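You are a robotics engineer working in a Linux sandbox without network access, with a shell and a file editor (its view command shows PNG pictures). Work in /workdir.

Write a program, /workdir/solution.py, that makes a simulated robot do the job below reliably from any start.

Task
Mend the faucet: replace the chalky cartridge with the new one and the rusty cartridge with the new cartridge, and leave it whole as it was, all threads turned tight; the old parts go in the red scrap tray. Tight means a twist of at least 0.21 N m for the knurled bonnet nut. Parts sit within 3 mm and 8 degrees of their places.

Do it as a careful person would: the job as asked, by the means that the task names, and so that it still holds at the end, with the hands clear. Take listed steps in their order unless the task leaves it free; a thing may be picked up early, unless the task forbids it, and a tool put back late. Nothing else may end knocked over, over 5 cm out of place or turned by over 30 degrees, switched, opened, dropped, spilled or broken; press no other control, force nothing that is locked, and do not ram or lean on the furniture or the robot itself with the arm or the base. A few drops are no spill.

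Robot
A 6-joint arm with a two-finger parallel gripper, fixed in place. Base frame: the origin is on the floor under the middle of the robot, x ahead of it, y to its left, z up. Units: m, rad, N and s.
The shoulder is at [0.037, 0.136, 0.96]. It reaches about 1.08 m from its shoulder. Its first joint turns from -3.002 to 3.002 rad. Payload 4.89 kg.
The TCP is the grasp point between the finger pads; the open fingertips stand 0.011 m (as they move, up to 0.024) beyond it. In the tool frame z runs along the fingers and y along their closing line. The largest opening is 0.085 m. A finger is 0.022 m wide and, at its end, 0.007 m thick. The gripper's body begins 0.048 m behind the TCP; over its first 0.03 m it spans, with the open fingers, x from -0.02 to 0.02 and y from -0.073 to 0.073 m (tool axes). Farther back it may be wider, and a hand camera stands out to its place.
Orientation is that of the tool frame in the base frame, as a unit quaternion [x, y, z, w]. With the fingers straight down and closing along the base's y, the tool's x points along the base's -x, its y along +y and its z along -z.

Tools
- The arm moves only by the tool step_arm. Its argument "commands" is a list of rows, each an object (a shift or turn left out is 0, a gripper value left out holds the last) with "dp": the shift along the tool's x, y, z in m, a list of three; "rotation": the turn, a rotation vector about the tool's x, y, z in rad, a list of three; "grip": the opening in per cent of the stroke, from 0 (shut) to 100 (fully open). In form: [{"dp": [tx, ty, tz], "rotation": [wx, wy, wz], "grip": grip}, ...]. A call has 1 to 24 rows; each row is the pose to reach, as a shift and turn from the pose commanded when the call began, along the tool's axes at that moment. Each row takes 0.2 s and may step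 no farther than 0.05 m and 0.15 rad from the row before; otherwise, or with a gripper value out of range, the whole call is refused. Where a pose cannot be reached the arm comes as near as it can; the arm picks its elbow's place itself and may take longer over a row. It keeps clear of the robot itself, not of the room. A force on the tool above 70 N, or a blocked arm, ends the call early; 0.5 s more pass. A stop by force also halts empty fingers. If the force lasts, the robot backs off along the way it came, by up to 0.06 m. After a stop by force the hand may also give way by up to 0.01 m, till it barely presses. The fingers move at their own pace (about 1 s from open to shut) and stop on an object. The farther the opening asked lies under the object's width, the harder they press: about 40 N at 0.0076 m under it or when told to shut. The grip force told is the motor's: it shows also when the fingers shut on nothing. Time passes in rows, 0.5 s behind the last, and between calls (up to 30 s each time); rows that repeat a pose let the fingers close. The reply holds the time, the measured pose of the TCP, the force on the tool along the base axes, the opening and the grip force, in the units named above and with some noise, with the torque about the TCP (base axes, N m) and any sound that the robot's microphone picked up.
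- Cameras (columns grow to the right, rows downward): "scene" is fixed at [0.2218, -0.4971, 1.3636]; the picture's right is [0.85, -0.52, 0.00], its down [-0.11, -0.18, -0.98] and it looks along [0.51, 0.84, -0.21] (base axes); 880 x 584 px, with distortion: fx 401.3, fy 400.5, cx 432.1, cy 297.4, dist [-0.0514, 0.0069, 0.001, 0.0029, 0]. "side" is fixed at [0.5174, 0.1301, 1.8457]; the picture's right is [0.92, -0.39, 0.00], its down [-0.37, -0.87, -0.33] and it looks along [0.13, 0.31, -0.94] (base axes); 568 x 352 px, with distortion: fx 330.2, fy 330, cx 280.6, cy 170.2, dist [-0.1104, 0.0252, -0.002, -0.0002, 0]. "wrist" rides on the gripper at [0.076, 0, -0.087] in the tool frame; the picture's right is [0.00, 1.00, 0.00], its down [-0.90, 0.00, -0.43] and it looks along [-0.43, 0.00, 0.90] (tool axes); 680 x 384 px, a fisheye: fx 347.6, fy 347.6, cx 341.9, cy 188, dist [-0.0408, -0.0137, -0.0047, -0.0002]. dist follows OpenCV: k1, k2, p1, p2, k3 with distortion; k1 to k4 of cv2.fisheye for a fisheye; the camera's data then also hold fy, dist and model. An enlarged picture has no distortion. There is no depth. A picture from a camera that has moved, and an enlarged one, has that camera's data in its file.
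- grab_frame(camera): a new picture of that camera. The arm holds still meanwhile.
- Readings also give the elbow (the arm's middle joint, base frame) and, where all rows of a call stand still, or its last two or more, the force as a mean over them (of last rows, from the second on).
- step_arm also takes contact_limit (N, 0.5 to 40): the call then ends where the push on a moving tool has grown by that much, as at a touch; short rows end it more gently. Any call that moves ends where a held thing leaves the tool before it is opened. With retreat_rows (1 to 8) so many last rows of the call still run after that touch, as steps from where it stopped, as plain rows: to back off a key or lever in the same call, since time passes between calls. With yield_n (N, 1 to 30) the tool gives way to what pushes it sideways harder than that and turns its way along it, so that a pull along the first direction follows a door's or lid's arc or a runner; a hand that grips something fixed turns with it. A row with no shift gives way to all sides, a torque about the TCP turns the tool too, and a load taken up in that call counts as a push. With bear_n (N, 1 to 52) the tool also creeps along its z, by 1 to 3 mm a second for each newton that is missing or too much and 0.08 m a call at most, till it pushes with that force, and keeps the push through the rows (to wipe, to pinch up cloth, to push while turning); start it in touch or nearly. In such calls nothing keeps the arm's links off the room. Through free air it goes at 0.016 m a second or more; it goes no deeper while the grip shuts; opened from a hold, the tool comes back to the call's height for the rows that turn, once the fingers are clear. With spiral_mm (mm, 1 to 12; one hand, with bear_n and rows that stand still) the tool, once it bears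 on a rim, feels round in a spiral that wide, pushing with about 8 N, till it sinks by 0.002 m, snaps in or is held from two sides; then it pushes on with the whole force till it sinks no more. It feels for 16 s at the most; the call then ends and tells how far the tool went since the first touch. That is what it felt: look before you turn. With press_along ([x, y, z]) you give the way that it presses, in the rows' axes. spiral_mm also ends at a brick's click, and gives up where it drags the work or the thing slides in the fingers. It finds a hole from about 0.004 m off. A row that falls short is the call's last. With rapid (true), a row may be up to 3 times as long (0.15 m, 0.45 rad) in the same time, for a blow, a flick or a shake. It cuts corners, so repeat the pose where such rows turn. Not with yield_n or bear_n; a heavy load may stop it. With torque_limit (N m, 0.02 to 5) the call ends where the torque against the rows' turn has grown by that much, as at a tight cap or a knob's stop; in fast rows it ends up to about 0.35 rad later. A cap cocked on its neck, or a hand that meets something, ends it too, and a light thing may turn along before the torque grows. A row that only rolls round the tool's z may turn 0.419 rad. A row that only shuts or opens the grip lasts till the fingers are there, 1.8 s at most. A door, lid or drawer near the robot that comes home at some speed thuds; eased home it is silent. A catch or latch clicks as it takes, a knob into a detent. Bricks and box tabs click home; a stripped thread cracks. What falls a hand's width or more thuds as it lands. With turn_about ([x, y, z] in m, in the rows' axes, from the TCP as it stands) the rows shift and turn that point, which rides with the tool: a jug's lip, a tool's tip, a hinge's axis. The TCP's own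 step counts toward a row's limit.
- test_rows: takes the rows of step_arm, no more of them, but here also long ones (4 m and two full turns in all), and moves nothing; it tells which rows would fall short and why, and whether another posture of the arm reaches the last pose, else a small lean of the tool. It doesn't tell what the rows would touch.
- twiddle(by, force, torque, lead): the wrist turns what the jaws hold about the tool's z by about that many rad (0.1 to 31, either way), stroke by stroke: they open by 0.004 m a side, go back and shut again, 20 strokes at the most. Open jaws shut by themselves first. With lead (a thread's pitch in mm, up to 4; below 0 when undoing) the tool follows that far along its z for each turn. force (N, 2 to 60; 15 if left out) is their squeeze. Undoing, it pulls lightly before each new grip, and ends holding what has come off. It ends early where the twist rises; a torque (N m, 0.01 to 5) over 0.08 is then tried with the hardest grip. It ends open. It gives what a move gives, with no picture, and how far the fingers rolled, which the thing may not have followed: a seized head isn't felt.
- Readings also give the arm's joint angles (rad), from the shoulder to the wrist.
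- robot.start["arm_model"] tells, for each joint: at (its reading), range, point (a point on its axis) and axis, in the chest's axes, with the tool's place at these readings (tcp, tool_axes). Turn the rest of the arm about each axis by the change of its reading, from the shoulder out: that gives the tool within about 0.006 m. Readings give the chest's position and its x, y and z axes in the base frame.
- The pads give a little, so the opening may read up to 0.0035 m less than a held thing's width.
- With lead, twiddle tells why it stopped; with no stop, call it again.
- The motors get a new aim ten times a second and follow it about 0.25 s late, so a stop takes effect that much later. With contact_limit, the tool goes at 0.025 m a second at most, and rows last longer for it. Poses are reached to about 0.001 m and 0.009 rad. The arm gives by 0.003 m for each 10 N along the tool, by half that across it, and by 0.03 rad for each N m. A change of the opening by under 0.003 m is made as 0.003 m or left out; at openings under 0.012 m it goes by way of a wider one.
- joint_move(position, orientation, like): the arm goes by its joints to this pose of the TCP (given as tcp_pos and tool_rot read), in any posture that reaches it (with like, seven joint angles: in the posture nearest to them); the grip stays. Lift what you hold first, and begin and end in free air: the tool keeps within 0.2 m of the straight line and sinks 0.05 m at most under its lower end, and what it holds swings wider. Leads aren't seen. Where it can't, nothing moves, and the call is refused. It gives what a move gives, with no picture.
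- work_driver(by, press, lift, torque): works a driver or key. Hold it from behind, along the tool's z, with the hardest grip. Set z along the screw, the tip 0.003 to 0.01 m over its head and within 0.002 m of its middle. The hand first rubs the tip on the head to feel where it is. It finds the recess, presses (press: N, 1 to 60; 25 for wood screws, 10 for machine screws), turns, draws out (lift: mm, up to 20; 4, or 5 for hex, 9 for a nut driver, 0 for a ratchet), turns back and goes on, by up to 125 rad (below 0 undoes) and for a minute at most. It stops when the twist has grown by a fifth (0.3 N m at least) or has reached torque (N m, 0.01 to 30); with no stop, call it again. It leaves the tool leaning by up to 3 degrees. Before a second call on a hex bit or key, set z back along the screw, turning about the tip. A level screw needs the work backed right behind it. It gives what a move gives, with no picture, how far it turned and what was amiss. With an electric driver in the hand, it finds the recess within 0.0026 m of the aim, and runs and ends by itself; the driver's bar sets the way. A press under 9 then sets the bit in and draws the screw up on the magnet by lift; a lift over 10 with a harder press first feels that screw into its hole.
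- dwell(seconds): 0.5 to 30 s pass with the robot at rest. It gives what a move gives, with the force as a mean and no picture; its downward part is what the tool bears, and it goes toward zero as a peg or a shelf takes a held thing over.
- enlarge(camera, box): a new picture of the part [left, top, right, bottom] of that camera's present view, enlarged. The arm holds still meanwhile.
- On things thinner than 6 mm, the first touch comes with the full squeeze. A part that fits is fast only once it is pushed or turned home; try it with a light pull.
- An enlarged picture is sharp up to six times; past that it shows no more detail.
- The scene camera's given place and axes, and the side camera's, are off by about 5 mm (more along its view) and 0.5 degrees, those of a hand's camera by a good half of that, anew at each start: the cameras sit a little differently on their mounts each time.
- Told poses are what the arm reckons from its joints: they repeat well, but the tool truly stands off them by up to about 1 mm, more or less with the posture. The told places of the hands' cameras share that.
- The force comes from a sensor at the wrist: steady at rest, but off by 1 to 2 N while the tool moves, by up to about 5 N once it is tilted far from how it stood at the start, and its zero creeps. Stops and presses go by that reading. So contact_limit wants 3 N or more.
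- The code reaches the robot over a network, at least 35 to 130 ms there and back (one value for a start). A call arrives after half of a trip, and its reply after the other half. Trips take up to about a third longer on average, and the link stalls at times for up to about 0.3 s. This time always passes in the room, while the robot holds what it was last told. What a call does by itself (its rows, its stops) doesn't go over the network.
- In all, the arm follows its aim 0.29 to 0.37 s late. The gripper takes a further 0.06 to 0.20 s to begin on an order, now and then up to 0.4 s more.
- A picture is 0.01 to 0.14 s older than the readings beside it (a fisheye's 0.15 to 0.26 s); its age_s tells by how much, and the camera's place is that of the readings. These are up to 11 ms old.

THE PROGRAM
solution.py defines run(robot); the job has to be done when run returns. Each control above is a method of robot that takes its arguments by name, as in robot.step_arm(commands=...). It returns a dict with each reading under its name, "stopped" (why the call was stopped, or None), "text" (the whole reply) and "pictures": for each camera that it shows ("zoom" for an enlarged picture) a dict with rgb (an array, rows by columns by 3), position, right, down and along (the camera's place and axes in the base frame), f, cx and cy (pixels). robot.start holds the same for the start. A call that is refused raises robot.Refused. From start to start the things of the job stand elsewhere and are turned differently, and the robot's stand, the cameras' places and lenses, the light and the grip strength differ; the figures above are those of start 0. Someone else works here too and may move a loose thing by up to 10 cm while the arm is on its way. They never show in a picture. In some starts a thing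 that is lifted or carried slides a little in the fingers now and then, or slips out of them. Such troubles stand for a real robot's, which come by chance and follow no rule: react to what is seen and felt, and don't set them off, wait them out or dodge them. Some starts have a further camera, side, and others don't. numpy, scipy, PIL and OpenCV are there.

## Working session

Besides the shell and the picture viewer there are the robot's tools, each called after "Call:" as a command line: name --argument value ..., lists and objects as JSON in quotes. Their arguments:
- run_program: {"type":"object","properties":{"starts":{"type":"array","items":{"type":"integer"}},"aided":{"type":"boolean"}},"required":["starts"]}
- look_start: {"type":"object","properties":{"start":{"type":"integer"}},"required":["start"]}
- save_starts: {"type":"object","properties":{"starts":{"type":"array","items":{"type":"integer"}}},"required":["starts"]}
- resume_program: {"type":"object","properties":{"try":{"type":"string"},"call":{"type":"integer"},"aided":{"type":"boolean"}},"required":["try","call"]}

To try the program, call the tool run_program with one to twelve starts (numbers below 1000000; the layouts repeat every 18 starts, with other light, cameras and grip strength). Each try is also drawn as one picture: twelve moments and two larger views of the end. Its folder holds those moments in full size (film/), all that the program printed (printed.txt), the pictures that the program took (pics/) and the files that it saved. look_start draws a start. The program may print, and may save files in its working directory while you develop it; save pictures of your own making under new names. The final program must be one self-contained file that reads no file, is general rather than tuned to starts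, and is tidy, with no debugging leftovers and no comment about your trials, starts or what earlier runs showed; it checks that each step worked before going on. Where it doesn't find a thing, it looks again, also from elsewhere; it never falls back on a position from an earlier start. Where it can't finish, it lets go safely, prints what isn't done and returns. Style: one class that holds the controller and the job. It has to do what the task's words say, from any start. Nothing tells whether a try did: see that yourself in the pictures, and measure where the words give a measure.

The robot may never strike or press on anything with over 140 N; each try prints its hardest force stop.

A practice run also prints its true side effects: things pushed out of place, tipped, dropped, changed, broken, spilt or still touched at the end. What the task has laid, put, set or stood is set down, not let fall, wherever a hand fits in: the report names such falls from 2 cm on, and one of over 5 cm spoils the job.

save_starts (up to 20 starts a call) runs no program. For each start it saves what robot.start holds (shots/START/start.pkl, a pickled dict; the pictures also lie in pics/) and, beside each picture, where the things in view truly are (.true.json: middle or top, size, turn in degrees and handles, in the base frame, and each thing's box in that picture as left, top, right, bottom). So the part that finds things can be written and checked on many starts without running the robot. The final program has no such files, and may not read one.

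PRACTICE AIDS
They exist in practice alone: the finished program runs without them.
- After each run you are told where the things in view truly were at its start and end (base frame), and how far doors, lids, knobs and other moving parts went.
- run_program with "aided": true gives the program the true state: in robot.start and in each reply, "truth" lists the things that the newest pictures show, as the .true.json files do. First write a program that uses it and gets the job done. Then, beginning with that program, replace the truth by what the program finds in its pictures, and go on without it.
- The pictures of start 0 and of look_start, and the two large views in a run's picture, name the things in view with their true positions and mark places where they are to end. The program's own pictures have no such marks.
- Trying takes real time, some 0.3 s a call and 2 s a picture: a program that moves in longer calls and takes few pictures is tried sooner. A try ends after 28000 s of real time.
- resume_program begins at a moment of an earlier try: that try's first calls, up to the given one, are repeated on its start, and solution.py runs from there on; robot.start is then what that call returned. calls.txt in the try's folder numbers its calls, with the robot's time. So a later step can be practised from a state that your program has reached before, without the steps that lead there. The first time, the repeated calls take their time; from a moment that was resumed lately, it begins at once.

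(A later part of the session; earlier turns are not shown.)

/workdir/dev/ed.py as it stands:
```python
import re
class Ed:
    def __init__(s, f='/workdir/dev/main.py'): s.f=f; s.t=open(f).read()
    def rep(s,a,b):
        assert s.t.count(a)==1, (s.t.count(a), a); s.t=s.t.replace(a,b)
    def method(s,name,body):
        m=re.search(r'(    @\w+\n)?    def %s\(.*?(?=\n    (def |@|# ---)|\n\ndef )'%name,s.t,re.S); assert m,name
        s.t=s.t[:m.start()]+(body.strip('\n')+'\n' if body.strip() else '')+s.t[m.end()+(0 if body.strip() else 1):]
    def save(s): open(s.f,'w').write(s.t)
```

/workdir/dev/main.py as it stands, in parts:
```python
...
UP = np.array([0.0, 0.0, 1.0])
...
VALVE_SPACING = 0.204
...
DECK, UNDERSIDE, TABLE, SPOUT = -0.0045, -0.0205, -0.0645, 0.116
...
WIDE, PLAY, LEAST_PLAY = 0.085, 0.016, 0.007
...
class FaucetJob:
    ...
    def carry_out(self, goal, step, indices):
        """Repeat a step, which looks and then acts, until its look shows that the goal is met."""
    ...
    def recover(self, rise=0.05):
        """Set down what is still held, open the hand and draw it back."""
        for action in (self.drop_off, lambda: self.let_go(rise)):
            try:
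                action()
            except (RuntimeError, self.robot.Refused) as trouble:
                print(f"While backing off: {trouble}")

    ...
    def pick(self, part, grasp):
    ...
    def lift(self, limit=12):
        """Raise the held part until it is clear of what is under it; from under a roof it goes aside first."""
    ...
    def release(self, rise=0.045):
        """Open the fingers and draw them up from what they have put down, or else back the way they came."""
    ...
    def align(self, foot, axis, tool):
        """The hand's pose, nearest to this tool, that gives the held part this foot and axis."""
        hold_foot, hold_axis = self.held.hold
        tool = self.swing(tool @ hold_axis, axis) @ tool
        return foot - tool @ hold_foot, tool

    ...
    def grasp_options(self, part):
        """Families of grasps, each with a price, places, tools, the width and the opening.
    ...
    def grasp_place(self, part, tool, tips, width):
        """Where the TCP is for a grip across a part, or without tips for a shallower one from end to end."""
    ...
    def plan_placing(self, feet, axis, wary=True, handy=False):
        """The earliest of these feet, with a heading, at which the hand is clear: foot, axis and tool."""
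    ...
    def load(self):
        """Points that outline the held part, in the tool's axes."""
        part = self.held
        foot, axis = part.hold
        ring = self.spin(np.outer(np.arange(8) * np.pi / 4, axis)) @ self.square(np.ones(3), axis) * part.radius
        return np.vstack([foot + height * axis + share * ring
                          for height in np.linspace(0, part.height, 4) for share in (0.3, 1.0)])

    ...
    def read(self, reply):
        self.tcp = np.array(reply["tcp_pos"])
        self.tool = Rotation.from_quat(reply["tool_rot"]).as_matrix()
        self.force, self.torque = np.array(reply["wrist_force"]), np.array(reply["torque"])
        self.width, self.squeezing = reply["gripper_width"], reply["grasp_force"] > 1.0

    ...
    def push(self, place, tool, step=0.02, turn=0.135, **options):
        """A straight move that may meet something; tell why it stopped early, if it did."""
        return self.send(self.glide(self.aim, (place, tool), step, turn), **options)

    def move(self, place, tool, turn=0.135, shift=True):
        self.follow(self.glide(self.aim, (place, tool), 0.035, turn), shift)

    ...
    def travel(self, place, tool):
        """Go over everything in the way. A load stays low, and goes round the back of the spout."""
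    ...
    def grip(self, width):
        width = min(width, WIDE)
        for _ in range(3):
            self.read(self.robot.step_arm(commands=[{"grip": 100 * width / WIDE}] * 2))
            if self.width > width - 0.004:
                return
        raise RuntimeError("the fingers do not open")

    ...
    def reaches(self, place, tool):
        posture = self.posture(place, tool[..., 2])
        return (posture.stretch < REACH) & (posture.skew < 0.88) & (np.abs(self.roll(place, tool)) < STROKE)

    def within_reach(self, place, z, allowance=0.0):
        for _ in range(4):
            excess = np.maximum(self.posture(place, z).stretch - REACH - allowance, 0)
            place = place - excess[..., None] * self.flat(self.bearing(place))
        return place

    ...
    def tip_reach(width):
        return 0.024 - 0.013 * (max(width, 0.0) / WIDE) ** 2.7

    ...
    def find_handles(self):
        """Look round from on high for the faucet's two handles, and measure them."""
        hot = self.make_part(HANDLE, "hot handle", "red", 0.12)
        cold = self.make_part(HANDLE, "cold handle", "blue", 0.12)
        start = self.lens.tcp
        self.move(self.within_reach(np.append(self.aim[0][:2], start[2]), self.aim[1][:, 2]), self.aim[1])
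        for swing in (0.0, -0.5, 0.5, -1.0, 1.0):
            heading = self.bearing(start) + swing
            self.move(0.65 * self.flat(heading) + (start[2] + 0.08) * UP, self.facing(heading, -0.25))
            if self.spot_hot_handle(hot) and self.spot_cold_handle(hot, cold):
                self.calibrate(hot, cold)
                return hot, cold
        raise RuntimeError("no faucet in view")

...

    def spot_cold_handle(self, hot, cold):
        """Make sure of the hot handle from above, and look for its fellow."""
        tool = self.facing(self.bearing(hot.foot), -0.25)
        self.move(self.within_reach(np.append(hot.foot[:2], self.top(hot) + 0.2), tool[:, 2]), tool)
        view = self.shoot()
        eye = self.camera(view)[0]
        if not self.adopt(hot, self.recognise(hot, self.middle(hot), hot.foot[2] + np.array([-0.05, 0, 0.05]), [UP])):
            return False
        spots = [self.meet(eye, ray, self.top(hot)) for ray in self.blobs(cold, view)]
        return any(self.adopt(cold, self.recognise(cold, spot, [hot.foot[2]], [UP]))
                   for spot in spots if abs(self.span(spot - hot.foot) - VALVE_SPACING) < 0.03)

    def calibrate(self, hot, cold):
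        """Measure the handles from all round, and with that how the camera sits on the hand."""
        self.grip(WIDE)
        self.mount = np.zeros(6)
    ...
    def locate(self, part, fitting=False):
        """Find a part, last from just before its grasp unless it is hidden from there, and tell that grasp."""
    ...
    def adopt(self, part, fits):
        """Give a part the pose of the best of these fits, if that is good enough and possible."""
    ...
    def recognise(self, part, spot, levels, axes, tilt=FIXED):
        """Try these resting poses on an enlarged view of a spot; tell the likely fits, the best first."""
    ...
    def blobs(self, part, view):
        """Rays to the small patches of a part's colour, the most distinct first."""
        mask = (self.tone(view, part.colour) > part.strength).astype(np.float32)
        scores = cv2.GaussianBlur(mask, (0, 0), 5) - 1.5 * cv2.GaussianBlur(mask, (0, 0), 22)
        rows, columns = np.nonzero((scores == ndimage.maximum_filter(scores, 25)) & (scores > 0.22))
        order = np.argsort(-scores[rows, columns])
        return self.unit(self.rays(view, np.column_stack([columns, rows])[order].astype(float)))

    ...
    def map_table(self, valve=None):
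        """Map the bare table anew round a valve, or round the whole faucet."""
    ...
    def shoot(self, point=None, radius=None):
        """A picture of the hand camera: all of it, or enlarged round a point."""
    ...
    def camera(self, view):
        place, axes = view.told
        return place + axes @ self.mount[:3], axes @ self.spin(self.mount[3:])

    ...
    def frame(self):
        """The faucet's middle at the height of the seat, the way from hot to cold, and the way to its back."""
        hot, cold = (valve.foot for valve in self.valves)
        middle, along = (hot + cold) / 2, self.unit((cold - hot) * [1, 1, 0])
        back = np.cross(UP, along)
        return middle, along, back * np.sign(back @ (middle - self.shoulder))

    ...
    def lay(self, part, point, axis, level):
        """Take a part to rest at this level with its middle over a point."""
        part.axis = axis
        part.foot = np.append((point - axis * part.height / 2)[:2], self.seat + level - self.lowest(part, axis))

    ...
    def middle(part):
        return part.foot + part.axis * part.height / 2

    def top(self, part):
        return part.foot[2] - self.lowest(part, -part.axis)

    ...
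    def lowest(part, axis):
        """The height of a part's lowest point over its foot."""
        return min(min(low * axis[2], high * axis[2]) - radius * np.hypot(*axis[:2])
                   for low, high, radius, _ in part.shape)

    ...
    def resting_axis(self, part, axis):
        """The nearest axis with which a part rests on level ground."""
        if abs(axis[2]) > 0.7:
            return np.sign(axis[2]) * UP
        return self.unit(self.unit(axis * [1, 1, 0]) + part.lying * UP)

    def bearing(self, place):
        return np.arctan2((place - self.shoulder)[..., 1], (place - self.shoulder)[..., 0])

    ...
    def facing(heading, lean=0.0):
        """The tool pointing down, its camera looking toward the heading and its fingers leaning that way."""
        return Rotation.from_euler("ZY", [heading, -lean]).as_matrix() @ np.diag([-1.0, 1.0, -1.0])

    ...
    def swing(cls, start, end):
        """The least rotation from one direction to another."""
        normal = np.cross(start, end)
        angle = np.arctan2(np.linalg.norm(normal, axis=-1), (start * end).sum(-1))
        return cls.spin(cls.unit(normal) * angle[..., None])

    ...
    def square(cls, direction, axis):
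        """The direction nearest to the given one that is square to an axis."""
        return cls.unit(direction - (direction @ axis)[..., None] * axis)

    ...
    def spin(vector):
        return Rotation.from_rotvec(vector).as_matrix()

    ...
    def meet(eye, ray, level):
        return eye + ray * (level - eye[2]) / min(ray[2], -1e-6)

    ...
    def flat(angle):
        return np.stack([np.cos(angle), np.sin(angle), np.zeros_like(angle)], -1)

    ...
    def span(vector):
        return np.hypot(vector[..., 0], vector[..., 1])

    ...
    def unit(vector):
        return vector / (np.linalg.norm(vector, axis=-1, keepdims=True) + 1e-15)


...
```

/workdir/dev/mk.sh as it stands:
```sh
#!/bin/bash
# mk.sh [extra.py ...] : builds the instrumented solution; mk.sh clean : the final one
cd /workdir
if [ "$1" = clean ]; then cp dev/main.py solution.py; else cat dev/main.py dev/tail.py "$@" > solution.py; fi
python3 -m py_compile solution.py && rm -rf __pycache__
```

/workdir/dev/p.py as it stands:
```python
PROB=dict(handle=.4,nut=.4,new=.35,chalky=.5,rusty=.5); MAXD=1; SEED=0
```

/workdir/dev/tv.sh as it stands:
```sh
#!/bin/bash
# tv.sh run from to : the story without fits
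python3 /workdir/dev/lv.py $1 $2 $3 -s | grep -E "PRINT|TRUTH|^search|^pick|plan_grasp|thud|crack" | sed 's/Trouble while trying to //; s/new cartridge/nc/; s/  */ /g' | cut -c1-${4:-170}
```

View /workdir/pics/m.png

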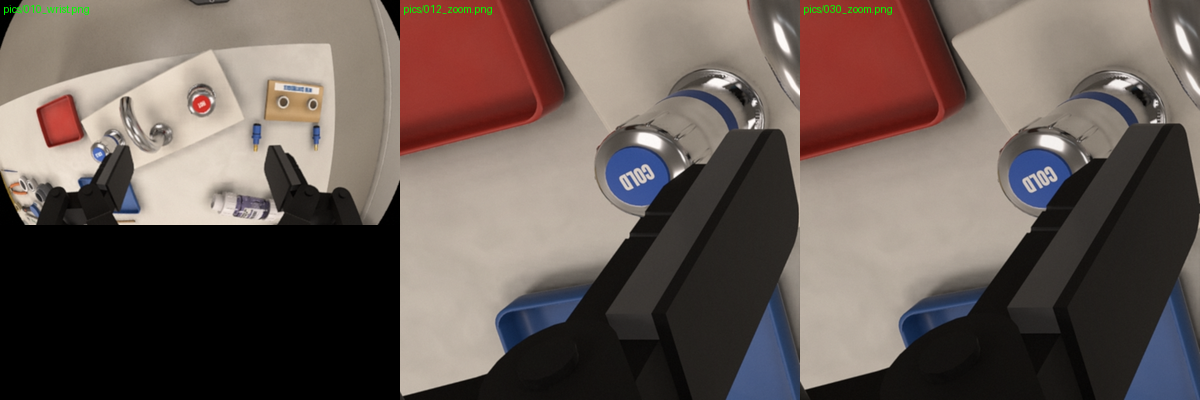

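```bash
cd /workdir/dev; cat > e11.py <<'EOF'
from ed import Ed
e=Ed()
e.method('spot_cold_handle','''    def spot_cold_handle(self, hot, cold):
        """Make sure of the hot handle from above, and look for its fellow, which a finger may hide."""
        for turn in (0.0, -0.7, 0.7):
            tool = self.facing(self.bearing(hot.foot) + turn, -0.25)
            self.move(self.within_reach(np.append(hot.foot[:2], self.top(hot) + 0.2), tool[:, 2]), tool)
            view = self.shoot()
            levels = hot.foot[2] + np.array([-0.05, 0, 0.05])
            if not self.adopt(hot, self.recognise(hot, self.middle(hot), levels, [UP])):
                return False
            spots = [self.meet(self.camera(view)[0], ray, self.top(hot)) for ray in self.blobs(cold, view)]
            if any(self.adopt(cold, self.recognise(cold, spot, [hot.foot[2]], [UP]))
                   for spot in spots if abs(self.span(spot - hot.foot) - VALVE_SPACING) < 0.03):
                return True
        return False
''')
e.rep("heading = self.bearing(start) + swing\n","heading = np.clip(self.bearing(start) + swing, -1.9, 1.9)\n")
e.save()
EOF
python3 e11.py; awk 'length>120' main.py; python3 mc.py h | head -1; python3 mc.py n | head -2
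cat > drop.py <<'EOF'
LIMIT=800
import random as _rd
def scenario(job, px):
    """drops one kind of part near obstacles again and again, and takes it up again"""
    rnd = _rd.Random(int(abs(px.start['tcp_pos'][0]) * 1e4) + SEED)
    if not (job.carry_out('find', job.find_faucet, ()) and job.carry_out('spares', job.find_spares, ())): return
    job.map_table(job.valves[0]); res = []
    def take(part):
        def step():
            job.pick(part, job.locate(part)); job.lift(limit=40); return True
        return job.carry_out('take', step, ())
    parts = job.spares[:] if KIND == 'c' else [job.valves[0].handle]
    for p in parts: p.valve = job.valves[0]
    part = parts.pop()
    if not take(part): return
    for k in range(N):
        m, al, bk = job.frame()
        where = rnd.choice(WHERE)
        r, b, h = dict(back=(rnd.uniform(-.15, .08), rnd.uniform(.09, .11), TABLE), left=(rnd.uniform(-.2, -.185), rnd.uniform(.02, .07), TABLE),
                       deck=(rnd.uniform(-.07, .07), rnd.uniform(0, .06), DECK))[where]
        axis = job.resting_axis(part, part.axis); tool = job.align(np.zeros(3), axis, job.aim[1])[1]
        foot = m + r * al + b * bk + (max(h + 0.035, DECK + 0.005) - job.lowest(part, axis)) * UP - axis * [1, 1, 0] * part.height / 2
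        try:
            foot, axis, tool = job.plan_placing(foot[None], axis, wary=False)
            place, tool = job.align(foot, axis, tool)
            if where == 'back' and abs(axis[2]) < 0.7:
                # set it rolling toward the wall
                turn = job.swing(job.unit(axis * [1, 1, 0]), job.spin(rnd.uniform(-.8, .8) * UP) @ al * np.sign(axis @ al))
                axis2 = turn @ axis; f2 = m + r * al + 0.125 * bk + (TABLE + 0.006 - job.lowest(part, axis2)) * UP - axis2 * [1, 1, 0] * part.height / 2
                place, tool = job.align(f2, axis2, turn @ tool)
                if not job.reaches(place, tool): raise RuntimeError('reach')
                job.travel(place, tool)
                shift = -bk @ tool
                rows = [{'dp': (shift * 0.003 * (i + 1)).tolist(), 'grip': 0 if i < 1 else 100 * min(job.width + 0.004, .085) / .085} for i in range(3)]
                job.read(px.step_arm(commands=rows)); job.aim = job.tcp, job.tool; job.rests = 0; job.held = None
                job.push(job.aim[0] + 0.05 * UP - 0.015 * bk, job.aim[1], step=0.015)
            else:
                job.travel(place, tool); job.held = None; job.grip(job.width + 0.012)
        except RuntimeError as e:
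            res.append('skip')
            if job.held is None and not take(part): break
            continue
        px.dwell(seconds=2.0)
        job.lay(part, job.middle(part), axis, TABLE); part.lost = True; job.release(); n0 = px.n
        ok = take(part); res.append(f"{where[0]}{n0}{'+' if ok else 'FAIL'}{px.n - n0}")
        if not ok:
            if not parts: break
            part.lost = False; part = parts.pop()
            if not take(part): break
    print(' '.join(res)); job.recover()
SEED=1; KIND='c'; N=10; WHERE=['back','back','back','back','back','deck']
EOF
./mk.sh dev/drop.py
```

```text
back+0 -90:43/16/0.2 -70:43/16/0.5 -55:43/16/0.9 -45:43/16/1.5 -38:XX -32:XX -26:XX -20:XX -14:XX -7:71/16/2.5 0:71/16/1.9 7:71/16/2.4 14:XX 20:XX 26:XX 32:XX 38:44/7/2.8 45:44/7/1.5 60:44/16/0.6 90:44/16/0.1 24s
back+0 -90:XX -70:XX -55:XX -45:XX -38:XX -32:XX -26:XX -20:XX -14:16/16/3.0 -7:16/16/2.2 0:16/16/1.9 7:16/16/2.4 14:16/16/3.0 20:XX 26:XX 32:XX 38:XX 45:XX 60:XX 90:XX 21s
back+5 -90:XX -70:XX -55:XX -45:XX -38:XX -32:16/7/3.3 -26:16/7/2.7 -20:16/7/2.1 -14:16/16/1.7 -7:16/16/1.6 0:16/16/1.5 7:16/16/1.6 14:16/16/1.6 20:16/7/2.1 26:16/7/2.7 32:XX 38:XX 45:XX 60:XX 90:33/16/1.3 22s
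```

Call:
run_program --starts '[200,202,203,204,206,207,210,211]' --aided true

```text
start 200: the program ran to its end; ended at 664 s after 372 calls; force stops 0; side effects: none; picture: runs/024_start200/film.png
truly, at the start (base frame, m): demonstration faucet middle [0.334, 0.672, 0.849], turned -42.0 degrees; new cartridge middle [0.055, 0.888, 0.772], turned -21.0 degrees; new cartridge middle [0.153, 0.913, 0.804], turned 80.0 degrees; hot handle middle [0.258, 0.741, 0.86], turned -42.0 degrees; cold handle middle [0.409, 0.604, 0.86], turned -42.0 degrees; scrap top [0.529, 0.464, 0.764], turned -48.0 degrees; red scrap tray middle [0.529, 0.464, 0.772], turned -48.0 degrees
truly, at the end (base frame, m): demonstration faucet middle [0.332, 0.671, 0.849], turned -42.0 degrees; new cartridge middle [0.471, 0.785, 0.772], turned 163.0 degrees; new cartridge middle [0.153, 0.913, 0.804], turned 80.0 degrees; hot handle middle [0.256, 0.739, 0.86], turned -42.0 degrees; cold handle middle [0.409, 0.604, 0.86], turned -42.0 degrees; scrap top [0.529, 0.464, 0.764], turned -48.0 degrees; outlet tailpiece middle [0.434, 0.897, 0.791], turned -159.0 degrees; outlet union nut middle [0.428, 0.914, 0.791], turned 21.0 degrees; clear check valve middle [0.406, 0.971, 0.791], turned 21.0 degrees; blue parts tray middle [0.629, 0.665, 0.77], turned -43.0 degrees; red desk sign middle [0.654, 0.895, 0.807], turned -61.0 degrees; desk sign back leaf middle [0.672, 0.905, 0.807], turned to 0.0 degrees (shut -20.0, open 0.0); inlet union nut middle [0.384, 1.028, 0.791], turned -159.0 degrees; inlet tailpiece middle [0.377, 1.045, 0.791], turned 21.0 degrees; wooden dowel middle [0.742, 0.707, 0.764], turned -39.0 degrees; red scrap tray middle [0.529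, 0.464, 0.772], turned -48.0 degrees
truly, parts that move: desk sign back leaf turns from -20 (shut) to 0 (open) degrees: 0 at the start, 0 to 0 on the way, 0 at the end
[360] b80+29 b114+25 b144+28 d177+27 b209+27 b241+25 b271+26 b302+27 b334+26 skip

start 202: the program ran to its end; ended at 694 s after 410 calls; force stops 0; side effects: none; picture: runs/024_start202/film.png
truly, at the start (base frame, m): demonstration faucet middle [0.293, 0.613, 0.849], turned -46.0 degrees; new cartridge middle [0.039, 0.841, 0.804], turned -18.0 degrees; new cartridge middle [0.03, 0.764, 0.772], turned -55.0 degrees; hot handle middle [0.222, 0.687, 0.86], turned -46.0 degrees; cold handle middle [0.363, 0.54, 0.86], turned -46.0 degrees; scrap top [0.456, 0.385, 0.764], turned -25.0 degrees; red scrap tray middle [0.456, 0.385, 0.772], turned -25.0 degrees; grey tailpiece middle [0.742, 0.403, 0.82], turned 135.0 degrees; grey union nut middle [0.742, 0.403, 0.801], turned -45.0 degrees; grey pipe union middle [0.742, 0.403, 0.782], turned -45.0 degrees
truly, at the end (base frame, m): demonstration faucet middle [0.292, 0.613, 0.849], turned -46.0 degrees; new cartridge middle [0.039, 0.841, 0.804], turned -18.0 degrees; new cartridge middle [0.429, 0.73, 0.772], turned 8.0 degrees; hot handle middle [0.221, 0.686, 0.86], turned -46.0 degrees; cold handle middle [0.362, 0.539, 0.86], turned -46.0 degrees; scrap top [0.456, 0.385, 0.764], turned -25.0 degrees; outlet tailpiece middle [0.364, 0.826, 0.791], turned -159.0 degrees; outlet union nut middle [0.357, 0.843, 0.791], turned 21.0 degrees; red desk sign middle [0.583, 0.825, 0.807], turned -61.0 degrees; clear check valve middle [0.335, 0.9, 0.791], turned 21.0 degrees; desk sign back leaf middle [0.601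, 0.835, 0.807], turned to 0.0 degrees (shut -20.0, open 0.0); blue parts tray middle [0.559, 0.594, 0.77], turned -43.0 degrees; inlet union nut middle [0.313, 0.957, 0.791], turned -159.0 degrees; inlet tailpiece middle [0.307, 0.975, 0.791], turned 21.0 degrees; wooden dowel middle [0.672, 0.636, 0.764], turned -39.0 degrees; faucet leaflet middle [0.486, 1.103, 0.893], turned -45.0 degrees
truly, parts that move: desk sign back leaf turns from -20 (shut) to 0 (open) degrees: 0 at the start, 0 to 0 on the way, 0 at the end
[399] b91+26 d122+27 b155+29 b189+26 b220+26 b251+25 b281+25 d310+26 b341+26 b372+27

start 203: the program ran to its end; ended at 739 s after 410 calls; force stops 0; side effects: none; picture: runs/024_start203/film.png
truly, at the start (base frame, m): demonstration faucet middle [0.663, 0.341, 0.849], turned -27.0 degrees; new cartridge middle [0.575, 0.544, 0.772], turned 126.0 degrees; new cartridge middle [0.483, 0.681, 0.772], turned 24.0 degrees; hot handle middle [0.572, 0.387, 0.86], turned -27.0 degrees; cold handle middle [0.754, 0.295, 0.86], turned -27.0 degrees; scrap top [0.857, 0.12, 0.764], turned -39.0 degrees
truly, at the end (base frame, m): demonstration faucet middle [0.661, 0.338, 0.849], turned -25.0 degrees; new cartridge middle [0.63, 0.459, 0.772], turned -92.0 degrees; new cartridge middle [0.82, 0.269, 0.772], turned -159.0 degrees; hot handle middle [0.568, 0.381, 0.86], turned -25.0 degrees; cold handle middle [0.753, 0.295, 0.86], turned -25.0 degrees; scrap top [0.857, 0.12, 0.764], turned -39.0 degrees; blue parts tray middle [0.949, 0.347, 0.77], turned -43.0 degrees; red scrap tray middle [0.857, 0.12, 0.772], turned -39.0 degrees; outlet tailpiece middle [0.753, 0.578, 0.791], turned -159.0 degrees; outlet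 union nut middle [0.746, 0.596, 0.791], turned 21.0 degrees; wooden dowel middle [1.061, 0.389, 0.764], turned -39.0 degrees; clear check valve middle [0.724, 0.653, 0.791], turned 21.0 degrees; red desk sign middle [0.972, 0.577, 0.807], turned -61.0 degrees; desk sign back leaf middle [0.99, 0.587, 0.807], turned to 0.0 degrees (shut -20.0, open 0.0); grey tailpiece middle [1.131, 0.156, 0.82], turned 135.0 degrees; grey union nut middle [1.131, 0.156, 0.801], turned -45.0 degrees
truly, parts that move: desk sign back leaf turns from -20 (shut) to 0 (open) degrees: 0 at the start, 0 to 0 on the way, 0 at the end; kit box left side turns from 90 (shut) to 0 (open) degrees: -0 at the start, -0 to -0 on the way, -0 at the end; kit box left back ear turns from 90 (shut) to 0 (open) degrees: -0 at the start, -0 to -0 on the way, -0 at the end; kit box left front ear turns from 90 (shut) to 0 (open) degrees: -0 at the start, -0 to -0 on the way, -0 at the end; kit box left lid wing turns from 90 (shut) to 0 (open) degrees: 0 at the start, 0 to 0 on the way, 0 at the end
[400] b89+26 b120+29 b154+26 b185+26 b216+25 b247+26 b278+27 d310+26 b341+27 b373+27
[405] While backing off: no room to put the new cartridge

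start 204: the program ran to its end; ended at 1171 s after 800 calls; force stops 0; side effects: fc new hot on the floor; picture: runs/024_start204/film.png
truly, at the start (base frame, m): demonstration faucet middle [0.349, 0.678, 0.849], turned -43.0 degrees; new cartridge middle [0.206, 0.949, 0.772], turned -33.0 degrees; new cartridge middle [0.176, 0.809, 0.804], turned -114.0 degrees; hot handle middle [0.274, 0.747, 0.86], turned -43.0 degrees; cold handle middle [0.424, 0.609, 0.86], turned -43.0 degrees; scrap top [0.547, 0.438, 0.764], turned -57.0 degrees; red scrap tray middle [0.547, 0.438, 0.772], turned -57.0 degrees
truly, at the end (base frame, m): demonstration faucet middle [0.349, 0.678, 0.849], turned -43.0 degrees; new cartridge middle [0.311, 0.433, 0.012], turned 117.0 degrees; new cartridge middle [0.176, 0.809, 0.804], turned -114.0 degrees; hot handle middle [0.274, 0.747, 0.86], turned -43.0 degrees; cold handle middle [0.424, 0.609, 0.86], turned -43.0 degrees; scrap top [0.547, 0.438, 0.764], turned -57.0 degrees; red scrap tray middle [0.547, 0.438, 0.772], turned -57.0 degrees; outlet tailpiece middle [0.434, 0.897, 0.791], turned -159.0 degrees; blue parts tray middle [0.629, 0.665, 0.77], turned -43.0 degrees; outlet union nut middle [0.428, 0.914, 0.791], turned 21.0 degrees
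truly, parts that move: desk sign back leaf turns from -20 (shut) to 0 (open) degrees: 0 at the start, 0 to 0 on the way, 0 at the end; white ball valve handle turns from 90 (shut) to 0 (open) degrees: 0 at the start, 0 to 0 on the way, 0 at the end
[279] take: cannot find the new cartridge
[801] call limit

start 206: the program ran to its end; ended at 706 s after 402 calls; force stops 0; side effects: none; picture: runs/024_start206/film.png
truly, at the start (base frame, m): demonstration faucet middle [0.657, 0.375, 0.849], turned -47.0 degrees; new cartridge middle [0.469, 0.575, 0.804], turned 20.0 degrees; new cartridge middle [0.399, 0.505, 0.772], turned 157.0 degrees; hot handle middle [0.587, 0.449, 0.86], turned -47.0 degrees; cold handle middle [0.727, 0.3, 0.86], turned -47.0 degrees; scrap top [0.897, 0.142, 0.764], turned -73.0 degrees
truly, at the end (base frame, m): demonstration faucet middle [0.654, 0.372, 0.849], turned -47.0 degrees; new cartridge middle [0.469, 0.575, 0.804], turned 20.0 degrees; new cartridge middle [0.586, 0.639, 0.772], turned 123.0 degrees; hot handle middle [0.585, 0.447, 0.86], turned -47.0 degrees; cold handle middle [0.724, 0.298, 0.86], turned -47.0 degrees; scrap top [0.897, 0.142, 0.764], turned -73.0 degrees; inlet union nut middle [0.679, 0.706, 0.791], turned -146.0 degrees; inlet tailpiece middle [0.669, 0.721, 0.791], turned 34.0 degrees; clear check valve middle [0.714, 0.655, 0.791], turned 34.0 degrees; outlet union nut middle [0.748, 0.605, 0.791], turned 34.0 degrees; outlet tailpiece middle [0.758, 0.589, 0.79], turned -146.0 degrees; plywood cartridge holder middle [0.474, 0.559, 0.772], turned -45.0 degrees; faucet leaflet middle [0.869, 0.841, 0.893], turned -44.0 degrees; kit box left back ear middle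 [0.595, 0.635, 0.521], turned to -0.0 degrees (shut 90.0, open 0.0); kit box left lid wing middle [0.532, 0.712, 0.521], turned to 0.0 degrees (shut 90.0, open 0.0); kit box left side middle [0.665, 0.564, 0.521], turned to -0.0 degrees (shut 90.0, open 0.0)
truly, parts that move: desk sign back leaf turns from -20 (shut) to 0 (open) degrees: 0 at the start, 0 to 0 on the way, 0 at the end; kit box left back ear turns from 90 (shut) to 0 (open) degrees: -0 at the start, -0 to -0 on the way, -0 at the end; kit box left lid wing turns from 90 (shut) to 0 (open) degrees: 0 at the start, 0 to 0 on the way, 0 at the end; kit box left side turns from 90 (shut) to 0 (open) degrees: -0 at the start, -0 to -0 on the way, -0 at the end; kit box left front ear turns from 90 (shut) to 0 (open) degrees: -0 at the start, -0 to -0 on the way, -0 at the end
[195] take: missed the new cartridge
[379] take: the fingers met something
[390] skip b78+26 b109+25 b139+26 b170+56 b231+25 b261+27 b293+27 b325+26 d355+35

start 207: the program ran to its end; ended at 730 s after 435 calls; force stops 0; side effects: none; picture: runs/024_start207/film.png
truly, at the start (base frame, m): demonstration faucet middle [0.339, 0.659, 0.849], turned -54.0 degrees; new cartridge middle [0.2, 0.877, 0.804], turned -27.0 degrees; new cartridge middle [0.065, 0.939, 0.772], turned -109.0 degrees; hot handle middle [0.278, 0.741, 0.86], turned -54.0 degrees; cold handle middle [0.4, 0.577, 0.86], turned -54.0 degrees; scrap top [0.541, 0.464, 0.764], turned -70.0 degrees
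truly, at the end (base frame, m): demonstration faucet middle [0.336, 0.657, 0.849], turned -52.0 degrees; new cartridge middle [0.2, 0.877, 0.804], turned -27.0 degrees; new cartridge middle [0.482, 0.788, 0.772], turned 102.0 degrees; hot handle middle [0.274, 0.737, 0.86], turned -52.0 degrees; cold handle middle [0.399, 0.576, 0.86], turned -52.0 degrees; scrap top [0.541, 0.464, 0.764], turned -70.0 degrees; outlet tailpiece middle [0.434, 0.897, 0.791], turned -159.0 degrees; outlet union nut middle [0.428, 0.914, 0.791], turned 21.0 degrees; clear check valve middle [0.406, 0.971, 0.791], turned 21.0 degrees; red desk sign middle [0.654, 0.895, 0.807], turned -61.0 degrees; blue parts tray middle [0.629, 0.665, 0.77], turned -43.0 degrees; desk sign back leaf middle [0.672, 0.905, 0.807], turned to 0.0 degrees (shut -20.0, open 0.0); inlet union nut middle [0.384, 1.028, 0.791], turned -159.0 degrees; wooden dowel middle [0.742, 0.707, 0.764], turned -39.0 degrees; inlet tailpiece middle [0.377, 1.045, 0.791], turned 21.0 degrees; plywood cartridge holder middle [0.182, 0.876, 0.772], turned -42.0 degrees
truly, parts that move: kit box lid flap turns from 90 (shut) to 0 (open) degrees: -0 at the start, -0 to -0 on the way, -0 at the end; desk sign back leaf turns from -20 (shut) to 0 (open) degrees: 0 at the start, 0 to 0 on the way, 0 at the end
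[424] b92+29 b126+27 b158+26 b189+26 d219+25 b249+27 b281+29 b315+29 b349+28 b382+42

start 210: the program ran to its end; ended at 725 s after 402 calls; force stops 0; side effects: none; picture: runs/024_start210/film.png
truly, at the start (base frame, m): demonstration faucet middle [0.404, 0.553, 0.849], turned -49.0 degrees; new cartridge middle [0.284, 0.818, 0.804], turned -83.0 degrees; new cartridge middle [0.231, 0.761, 0.804], turned -9.0 degrees; hot handle middle [0.337, 0.63, 0.86], turned -49.0 degrees; cold handle middle [0.471, 0.476, 0.86], turned -49.0 degrees; scrap top [0.634, 0.317, 0.764], turned -50.0 degrees; red scrap tray middle [0.634, 0.317, 0.772], turned -50.0 degrees
truly, at the end (base frame, m): demonstration faucet middle [0.399, 0.549, 0.849], turned -47.0 degrees; new cartridge middle [0.284, 0.818, 0.804], turned -83.0 degrees; new cartridge middle [0.552, 0.648, 0.772], turned -176.0 degrees; hot handle middle [0.329, 0.624, 0.86], turned -47.0 degrees; cold handle middle [0.468, 0.474, 0.86], turned -47.0 degrees; scrap top [0.634, 0.317, 0.764], turned -50.0 degrees; outlet tailpiece middle [0.541, 0.79, 0.791], turned -159.0 degrees; outlet union nut middle [0.534, 0.808, 0.791], turned 21.0 degrees; clear check valve middle [0.512, 0.865, 0.791], turned 21.0 degrees; blue parts tray middle [0.735, 0.559, 0.77], turned -43.0 degrees; red desk sign middle [0.76, 0.789, 0.807], turned -61.0 degrees; desk sign back leaf middle [0.778, 0.799, 0.807], turned to 0.0 degrees (shut -20.0, open 0.0); inlet union nut middle [0.49, 0.922, 0.791], turned -159.0 degrees; inlet tailpiece middle [0.483, 0.939, 0.791], turned 21.0 degrees; wooden dowel middle [0.849, 0.601, 0.764], turned -39.0 degrees; plywood cartridge holder middle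 [0.264, 0.786, 0.772], turned -34.0 degrees
truly, parts that move: desk sign back leaf turns from -20 (shut) to 0 (open) degrees: 0 at the start, 0 to 0 on the way, 0 at the end
[393] b87+25 b116+25 b146+25 b176+26 b207+27 b239+29 d272+25 b302+26 b333+29 b367+26
[400] While backing off: the new cartridge slipped out

start 211: the program ran to its end; ended at 654 s after 373 calls; force stops 0; side effects: none; picture: runs/024_start211/film.png
truly, at the start (base frame, m): demonstration faucet middle [0.453, 0.587, 0.849], turned -50.0 degrees; new cartridge middle [0.255, 0.784, 0.804], turned 61.0 degrees; new cartridge middle [0.225, 0.73, 0.804], turned -41.0 degrees; hot handle middle [0.388, 0.665, 0.86], turned -50.0 degrees; cold handle middle [0.518, 0.508, 0.86], turned -50.0 degrees; scrap top [0.652, 0.32, 0.764], turned -43.0 degrees; red scrap tray middle [0.652, 0.32, 0.772], turned -43.0 degrees; grey tailpiece middle [0.919, 0.368, 0.82], turned 135.0 degrees; blue parts tray middle [0.735, 0.559, 0.77], turned -43.0 degrees; grey union nut middle [0.919, 0.368, 0.801], turned -45.0 degrees; grey pipe union middle [0.919, 0.368, 0.782], turned -45.0 degrees
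truly, at the end (base frame, m): demonstration faucet middle [0.451, 0.585, 0.849], turned -49.0 degrees; new cartridge middle [0.605, 0.682, 0.772], turned 44.0 degrees; new cartridge middle [0.225, 0.73, 0.804], turned -41.0 degrees; hot handle middle [0.384, 0.662, 0.86], turned -49.0 degrees; cold handle middle [0.518, 0.508, 0.86], turned -49.0 degrees; scrap top [0.652, 0.32, 0.764], turned -43.0 degrees; outlet tailpiece middle [0.541, 0.79, 0.791], turned -159.0 degrees; outlet union nut middle [0.534, 0.808, 0.791], turned 21.0 degrees; clear check valve middle [0.512, 0.865, 0.791], turned 21.0 degrees; red desk sign middle [0.76, 0.789, 0.807], turned -61.0 degrees; desk sign back leaf middle [0.778, 0.799, 0.807], turned to 0.0 degrees (shut -20.0, open 0.0); inlet union nut middle [0.49, 0.922, 0.791], turned -159.0 degrees; blue parts tray middle [0.735, 0.559, 0.77], turned -43.0 degrees; inlet tailpiece middle [0.483, 0.939, 0.791], turned 21.0 degrees; wooden dowel middle [0.849, 0.601, 0.764], turned -39.0 degrees; plywood cartridge holder middle [0.245, 0.767, 0.772], turned -14.0 degrees
truly, parts that move: desk sign back leaf turns from -20 (shut) to 0 (open) degrees: 0 at the start, 0 to 0 on the way, 0 at the end; kit box left back ear turns from 90 (shut) to 0 (open) degrees: -0 at the start, -0 to -0 on the way, -0 at the end; kit box left side turns from 90 (shut) to 0 (open) degrees: -0 at the start, -0 to -0 on the way, -0 at the end; kit box left front ear turns from 90 (shut) to 0 (open) degrees: -0 at the start, -0 to -0 on the way, -0 at the end
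[362] b90+24 b118+25 b148+25 skip b178+26 b209+27 b241+26 b272+27 b304+25 d333+29
```

```bash
cd /workdir/dev; cat > mv.py <<'EOF'
import sys,pickle,glob,numpy as np
# mv.py runs... : when did things that should stay move, and calls with large forces
for d in sorted(sum([glob.glob('/workdir/runs/'+a) for a in sys.argv[1:]],[])):
    st,log=pickle.load(open(d+'/replies.pkl','rb')); last={}; out=[]
    for n,(nm,kw,r) in enumerate(log,1):
        if isinstance(r,str): continue
        for t in r.get('truth',[]):
            if 'centre' in t and any(k in t['name'] for k in ('demonstration','check valve','holder','blue parts','desk sign','scrap tray')) and 'leaf' not in t['name']:
                c=np.array(t['centre']); o=last.get(t['name'])
                if o is not None and np.linalg.norm(c-o[1])>0.0015: out.append(f"{t['name'].split()[-1]}@{o[0]}-{n}:{np.linalg.norm(c-o[1])*1e3:.0f}mm")
                last[t['name']]=(n,c if o is None or np.linalg.norm(c-o[1])>0.0015 else o[1])
        if nm=='step_arm' and np.hypot(*r['wrist_force'][:2])>9: out.append(f"F{n}:{np.hypot(*r['wrist_force'][:2]):.0f}")
    print(d.split('/')[-1],' '.join(out))
EOF
python3 mv.py '024_*'; for s in 200 202 203 206 207 210 211; do grep -E "^pick" -B1 /workdir/runs/024_start$s/log.txt | grep -oE " w0\.[0-9]+ .*" | awk '{printf "%s/%s ",substr($1,5),$5}'; echo; done
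```

```text
024_start200 faucet@141-142:2mm
024_start202 
024_start203 F370:15 faucet@370-371:4mm
024_start204 
024_start206 F228:14 faucet@289-290:3mm valve@377-378:6mm valve@378-379:5mm
024_start207 faucet@122-123:3mm F123:15
024_start210 F143:18 faucet@143-144:2mm F144:11 faucet@203-204:3mm F330:9 F364:14
024_start211 faucet@237-238:3mm F238:11
137/0.31 137/0.72 64/1.07 137/0.61 186/1.94 64/0.92 64/0.81 64/1.18 137/1.32 137/1.03 
137/0.32 186/0.84 137/0.70 64/0.74 137/0.21 186/0.96 186/0.95 64/1.19 186/0.46 137/0.74 186/0.99 
137/0.30 137/1.33 137/0.66 137/0.96 137/1.00 137/0.30 137/0.66 137/1.75 137/0.61 186/1.46 186/2.64 
137/0.30 186/0.62 137/0.73 186/0.53 64/1.06 186/0.46 64/0.59 186/0.65 137/0.43 137/0.43 137/0.36 186/0.55 
137/0.49 186/0.86 137/0.99 137/1.03 137/0.70 137/0.32 186/0.91 64/0.81 64/0.89 186/0.36 64/1.54 
137/0.30 137/0.60 137/1.39 64/0.89 186/0.35 137/0.34 137/0.64 186/0.20 137/0.42 186/0.95 137/0.36 
137/0.30 137/0.60 64/1.58 64/1.44 137/0.72 186/0.95 137/0.65 186/0.67 64/0.96 137/0.39 
```

```bash
cd /workdir/dev; cat > e12.py <<'EOF'
from ed import Ed
e=Ed()
e.method('grasp_options','''    def grasp_options(self, part):
        """Families of grasps, each with a price, places, tools and the width.

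        They go across a part or, if it lies, also from end to end: straight, or a long one along the deck's walls.
        """
        lying = abs(part.axis[2]) < 0.7
        along = np.arctan2(*self.frame()[1][1::-1])
        first = np.arctan2(*part.axis[1::-1]) if lying else along
        leans, headings = np.meshgrid([1e-4, 0.13, 0.26, 0.39, 0.5, 0.65, 0.8, 1.0], np.arange(24) * np.pi / 12)
        ways = np.sin(leans.reshape(-1, 1)) * self.flat(first + headings.ravel()) - np.cos(leans.reshape(-1, 1)) * UP
        tools = self.both_ways(np.cross(ways, part.axis), ways)
        for rank, (tips, width) in enumerate(part.grips if lying else part.grips[:1]):
            for offset in (0.0,) if lying else (0.0, 0.007, -0.007):
                places = self.grasp_place(part, tools, tips, width) + offset * tools[..., 0]
                yield 0.2 * rank + 170 * abs(offset), places, tools, width
        if not lying:
            return
        to_walls = np.clip((along - first + np.pi / 4) % (np.pi / 2) - np.pi / 4, -0.48, 0.48)
        for skew in (0.0, to_walls) if part.height > 2 * part.radius else (0.0,):
            y = self.unit(self.flat(first + skew) + (part.axis[2] - part.lying) * UP)
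            tools = self.both_ways(y + 0 * ways, self.square(ways, y))
            low, high = (sign * self.lowest(part, sign * np.array([np.sin(skew), 0, np.cos(skew)])) for sign in (1, -1))
            centre = self.middle(part) + (low + high - part.height * np.cos(skew)) / 2 * y
            places = centre + (part.bite - 0.003 - self.tip_reach(high - low)) * tools[..., 2]
            slack = min(0.006, 0.008 + part.radius - 0.034 * abs(skew))
            for offset in (0.0, slack, -slack):
                yield 0.4 + abs(skew) + 50 * abs(offset), places + offset * tools[..., 0], tools, high - low

    def both_ways(self, closing, z):
        """The tools with these closing lines and these z, either way round."""
        y, z = self.unit(np.vstack([closing, -closing])), np.vstack([z, z])
        return np.stack([np.cross(y, z), y, z], -1)
''')
e.method('grasp_place','''    def grasp_place(self, part, tool, tips, width):
        """Where the TCP is for a grip across a part."""
        z = tool[..., 2]
        along = np.abs(z @ part.axis)[..., None]
        height = tips + part.bite * along + 0.011 * np.sqrt(np.maximum(1 - along ** 2, 0))
        if part.axis[2] < -0.7:
            height = part.height - height
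        return part.foot + height * part.axis + (part.bite - self.tip_reach(width)) * z
''')
e.rep("""        for price, places, tools, width, opening in sorted(self.grasp_options(part), key=lambda option: option[0]):
""","""        options = [(price + extra, places, tools, width, width + play)
                   for price, places, tools, width in self.grasp_options(part)
                   for extra, play in ((0.0, PLAY), (0.45, LEAST_PLAY))]
        for price, places, tools, width, opening in sorted(options, key=lambda option: option[0]):
""")
e.rep("* (tried.width == width)","* (abs(tried.width - width) < 0.002)")
e.rep("axis = self.unit(axis * ([0, 1, 0] if abs(axis[1]) > 0.7 else [1, 0, 1]))","axis = axis if abs(axis[1]) > 0.7 else self.unit(axis * [1, 0, 1])")
e.rep("the pads centre it and square it to themselves.","the pads centre it, and square its side to themselves.")
e.save()
EOF
python3 e12.py; awk 'length>120' main.py; python3 mc.py h | head -2; python3 mc.py c | head -1; ./mk.sh dev/inj.py dev/p.py
```

```text
back+0 -90:43/16/0.2 -70:43/16/0.5 -55:43/16/0.9 -45:43/16/1.5 -38:80/16/1.8 -32:80/16/1.8 -26:80/16/1.5 -20:79/16/1.5 -14:77/16/1.5 -7:75/16/1.5 0:71/16/1.9 7:75/16/1.5 14:77/16/1.4 20:79/16/1.4 26:80/16/1.4 32:80/16/1.5 38:80/16/1.7 45:44/7/1.5 60:44/16/0.6 90:44/16/0.1 33s
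back+5 -90:43/16/0.2 -70:43/16/0.5 -55:43/16/0.8 -45:43/16/1.2 -38:43/16/1.5 -32:80/16/1.5 -26:80/16/1.3 -20:79/16/1.3 -14:77/16/1.3 -7:75/16/1.3 0:71/16/1.3 7:75/16/1.2 14:77/16/1.2 20:79/16/1.2 26:80/16/1.2 32:80/16/1.2 38:80/16/1.4 45:44/16/0.8 60:44/16/0.6 90:44/16/0.0 28s
back+0 -90:19/16/0.3 -70:19/16/0.6 -55:19/7/1.4 -45:XX -38:63/16/3.4 -32:63/16/2.4 -26:63/16/2.3 -20:64/16/2.4 -14:65/16/2.8 -7:65/16/2.7 0:64/16/2.5 7:65/16/2.6 14:65/16/2.2 20:64/16/2.3 26:63/16/2.1 32:8/7/1.9 38:8/16/1.4 45:8/16/1.3 60:14/16/0.6 90:14/16/0.1 48s
```

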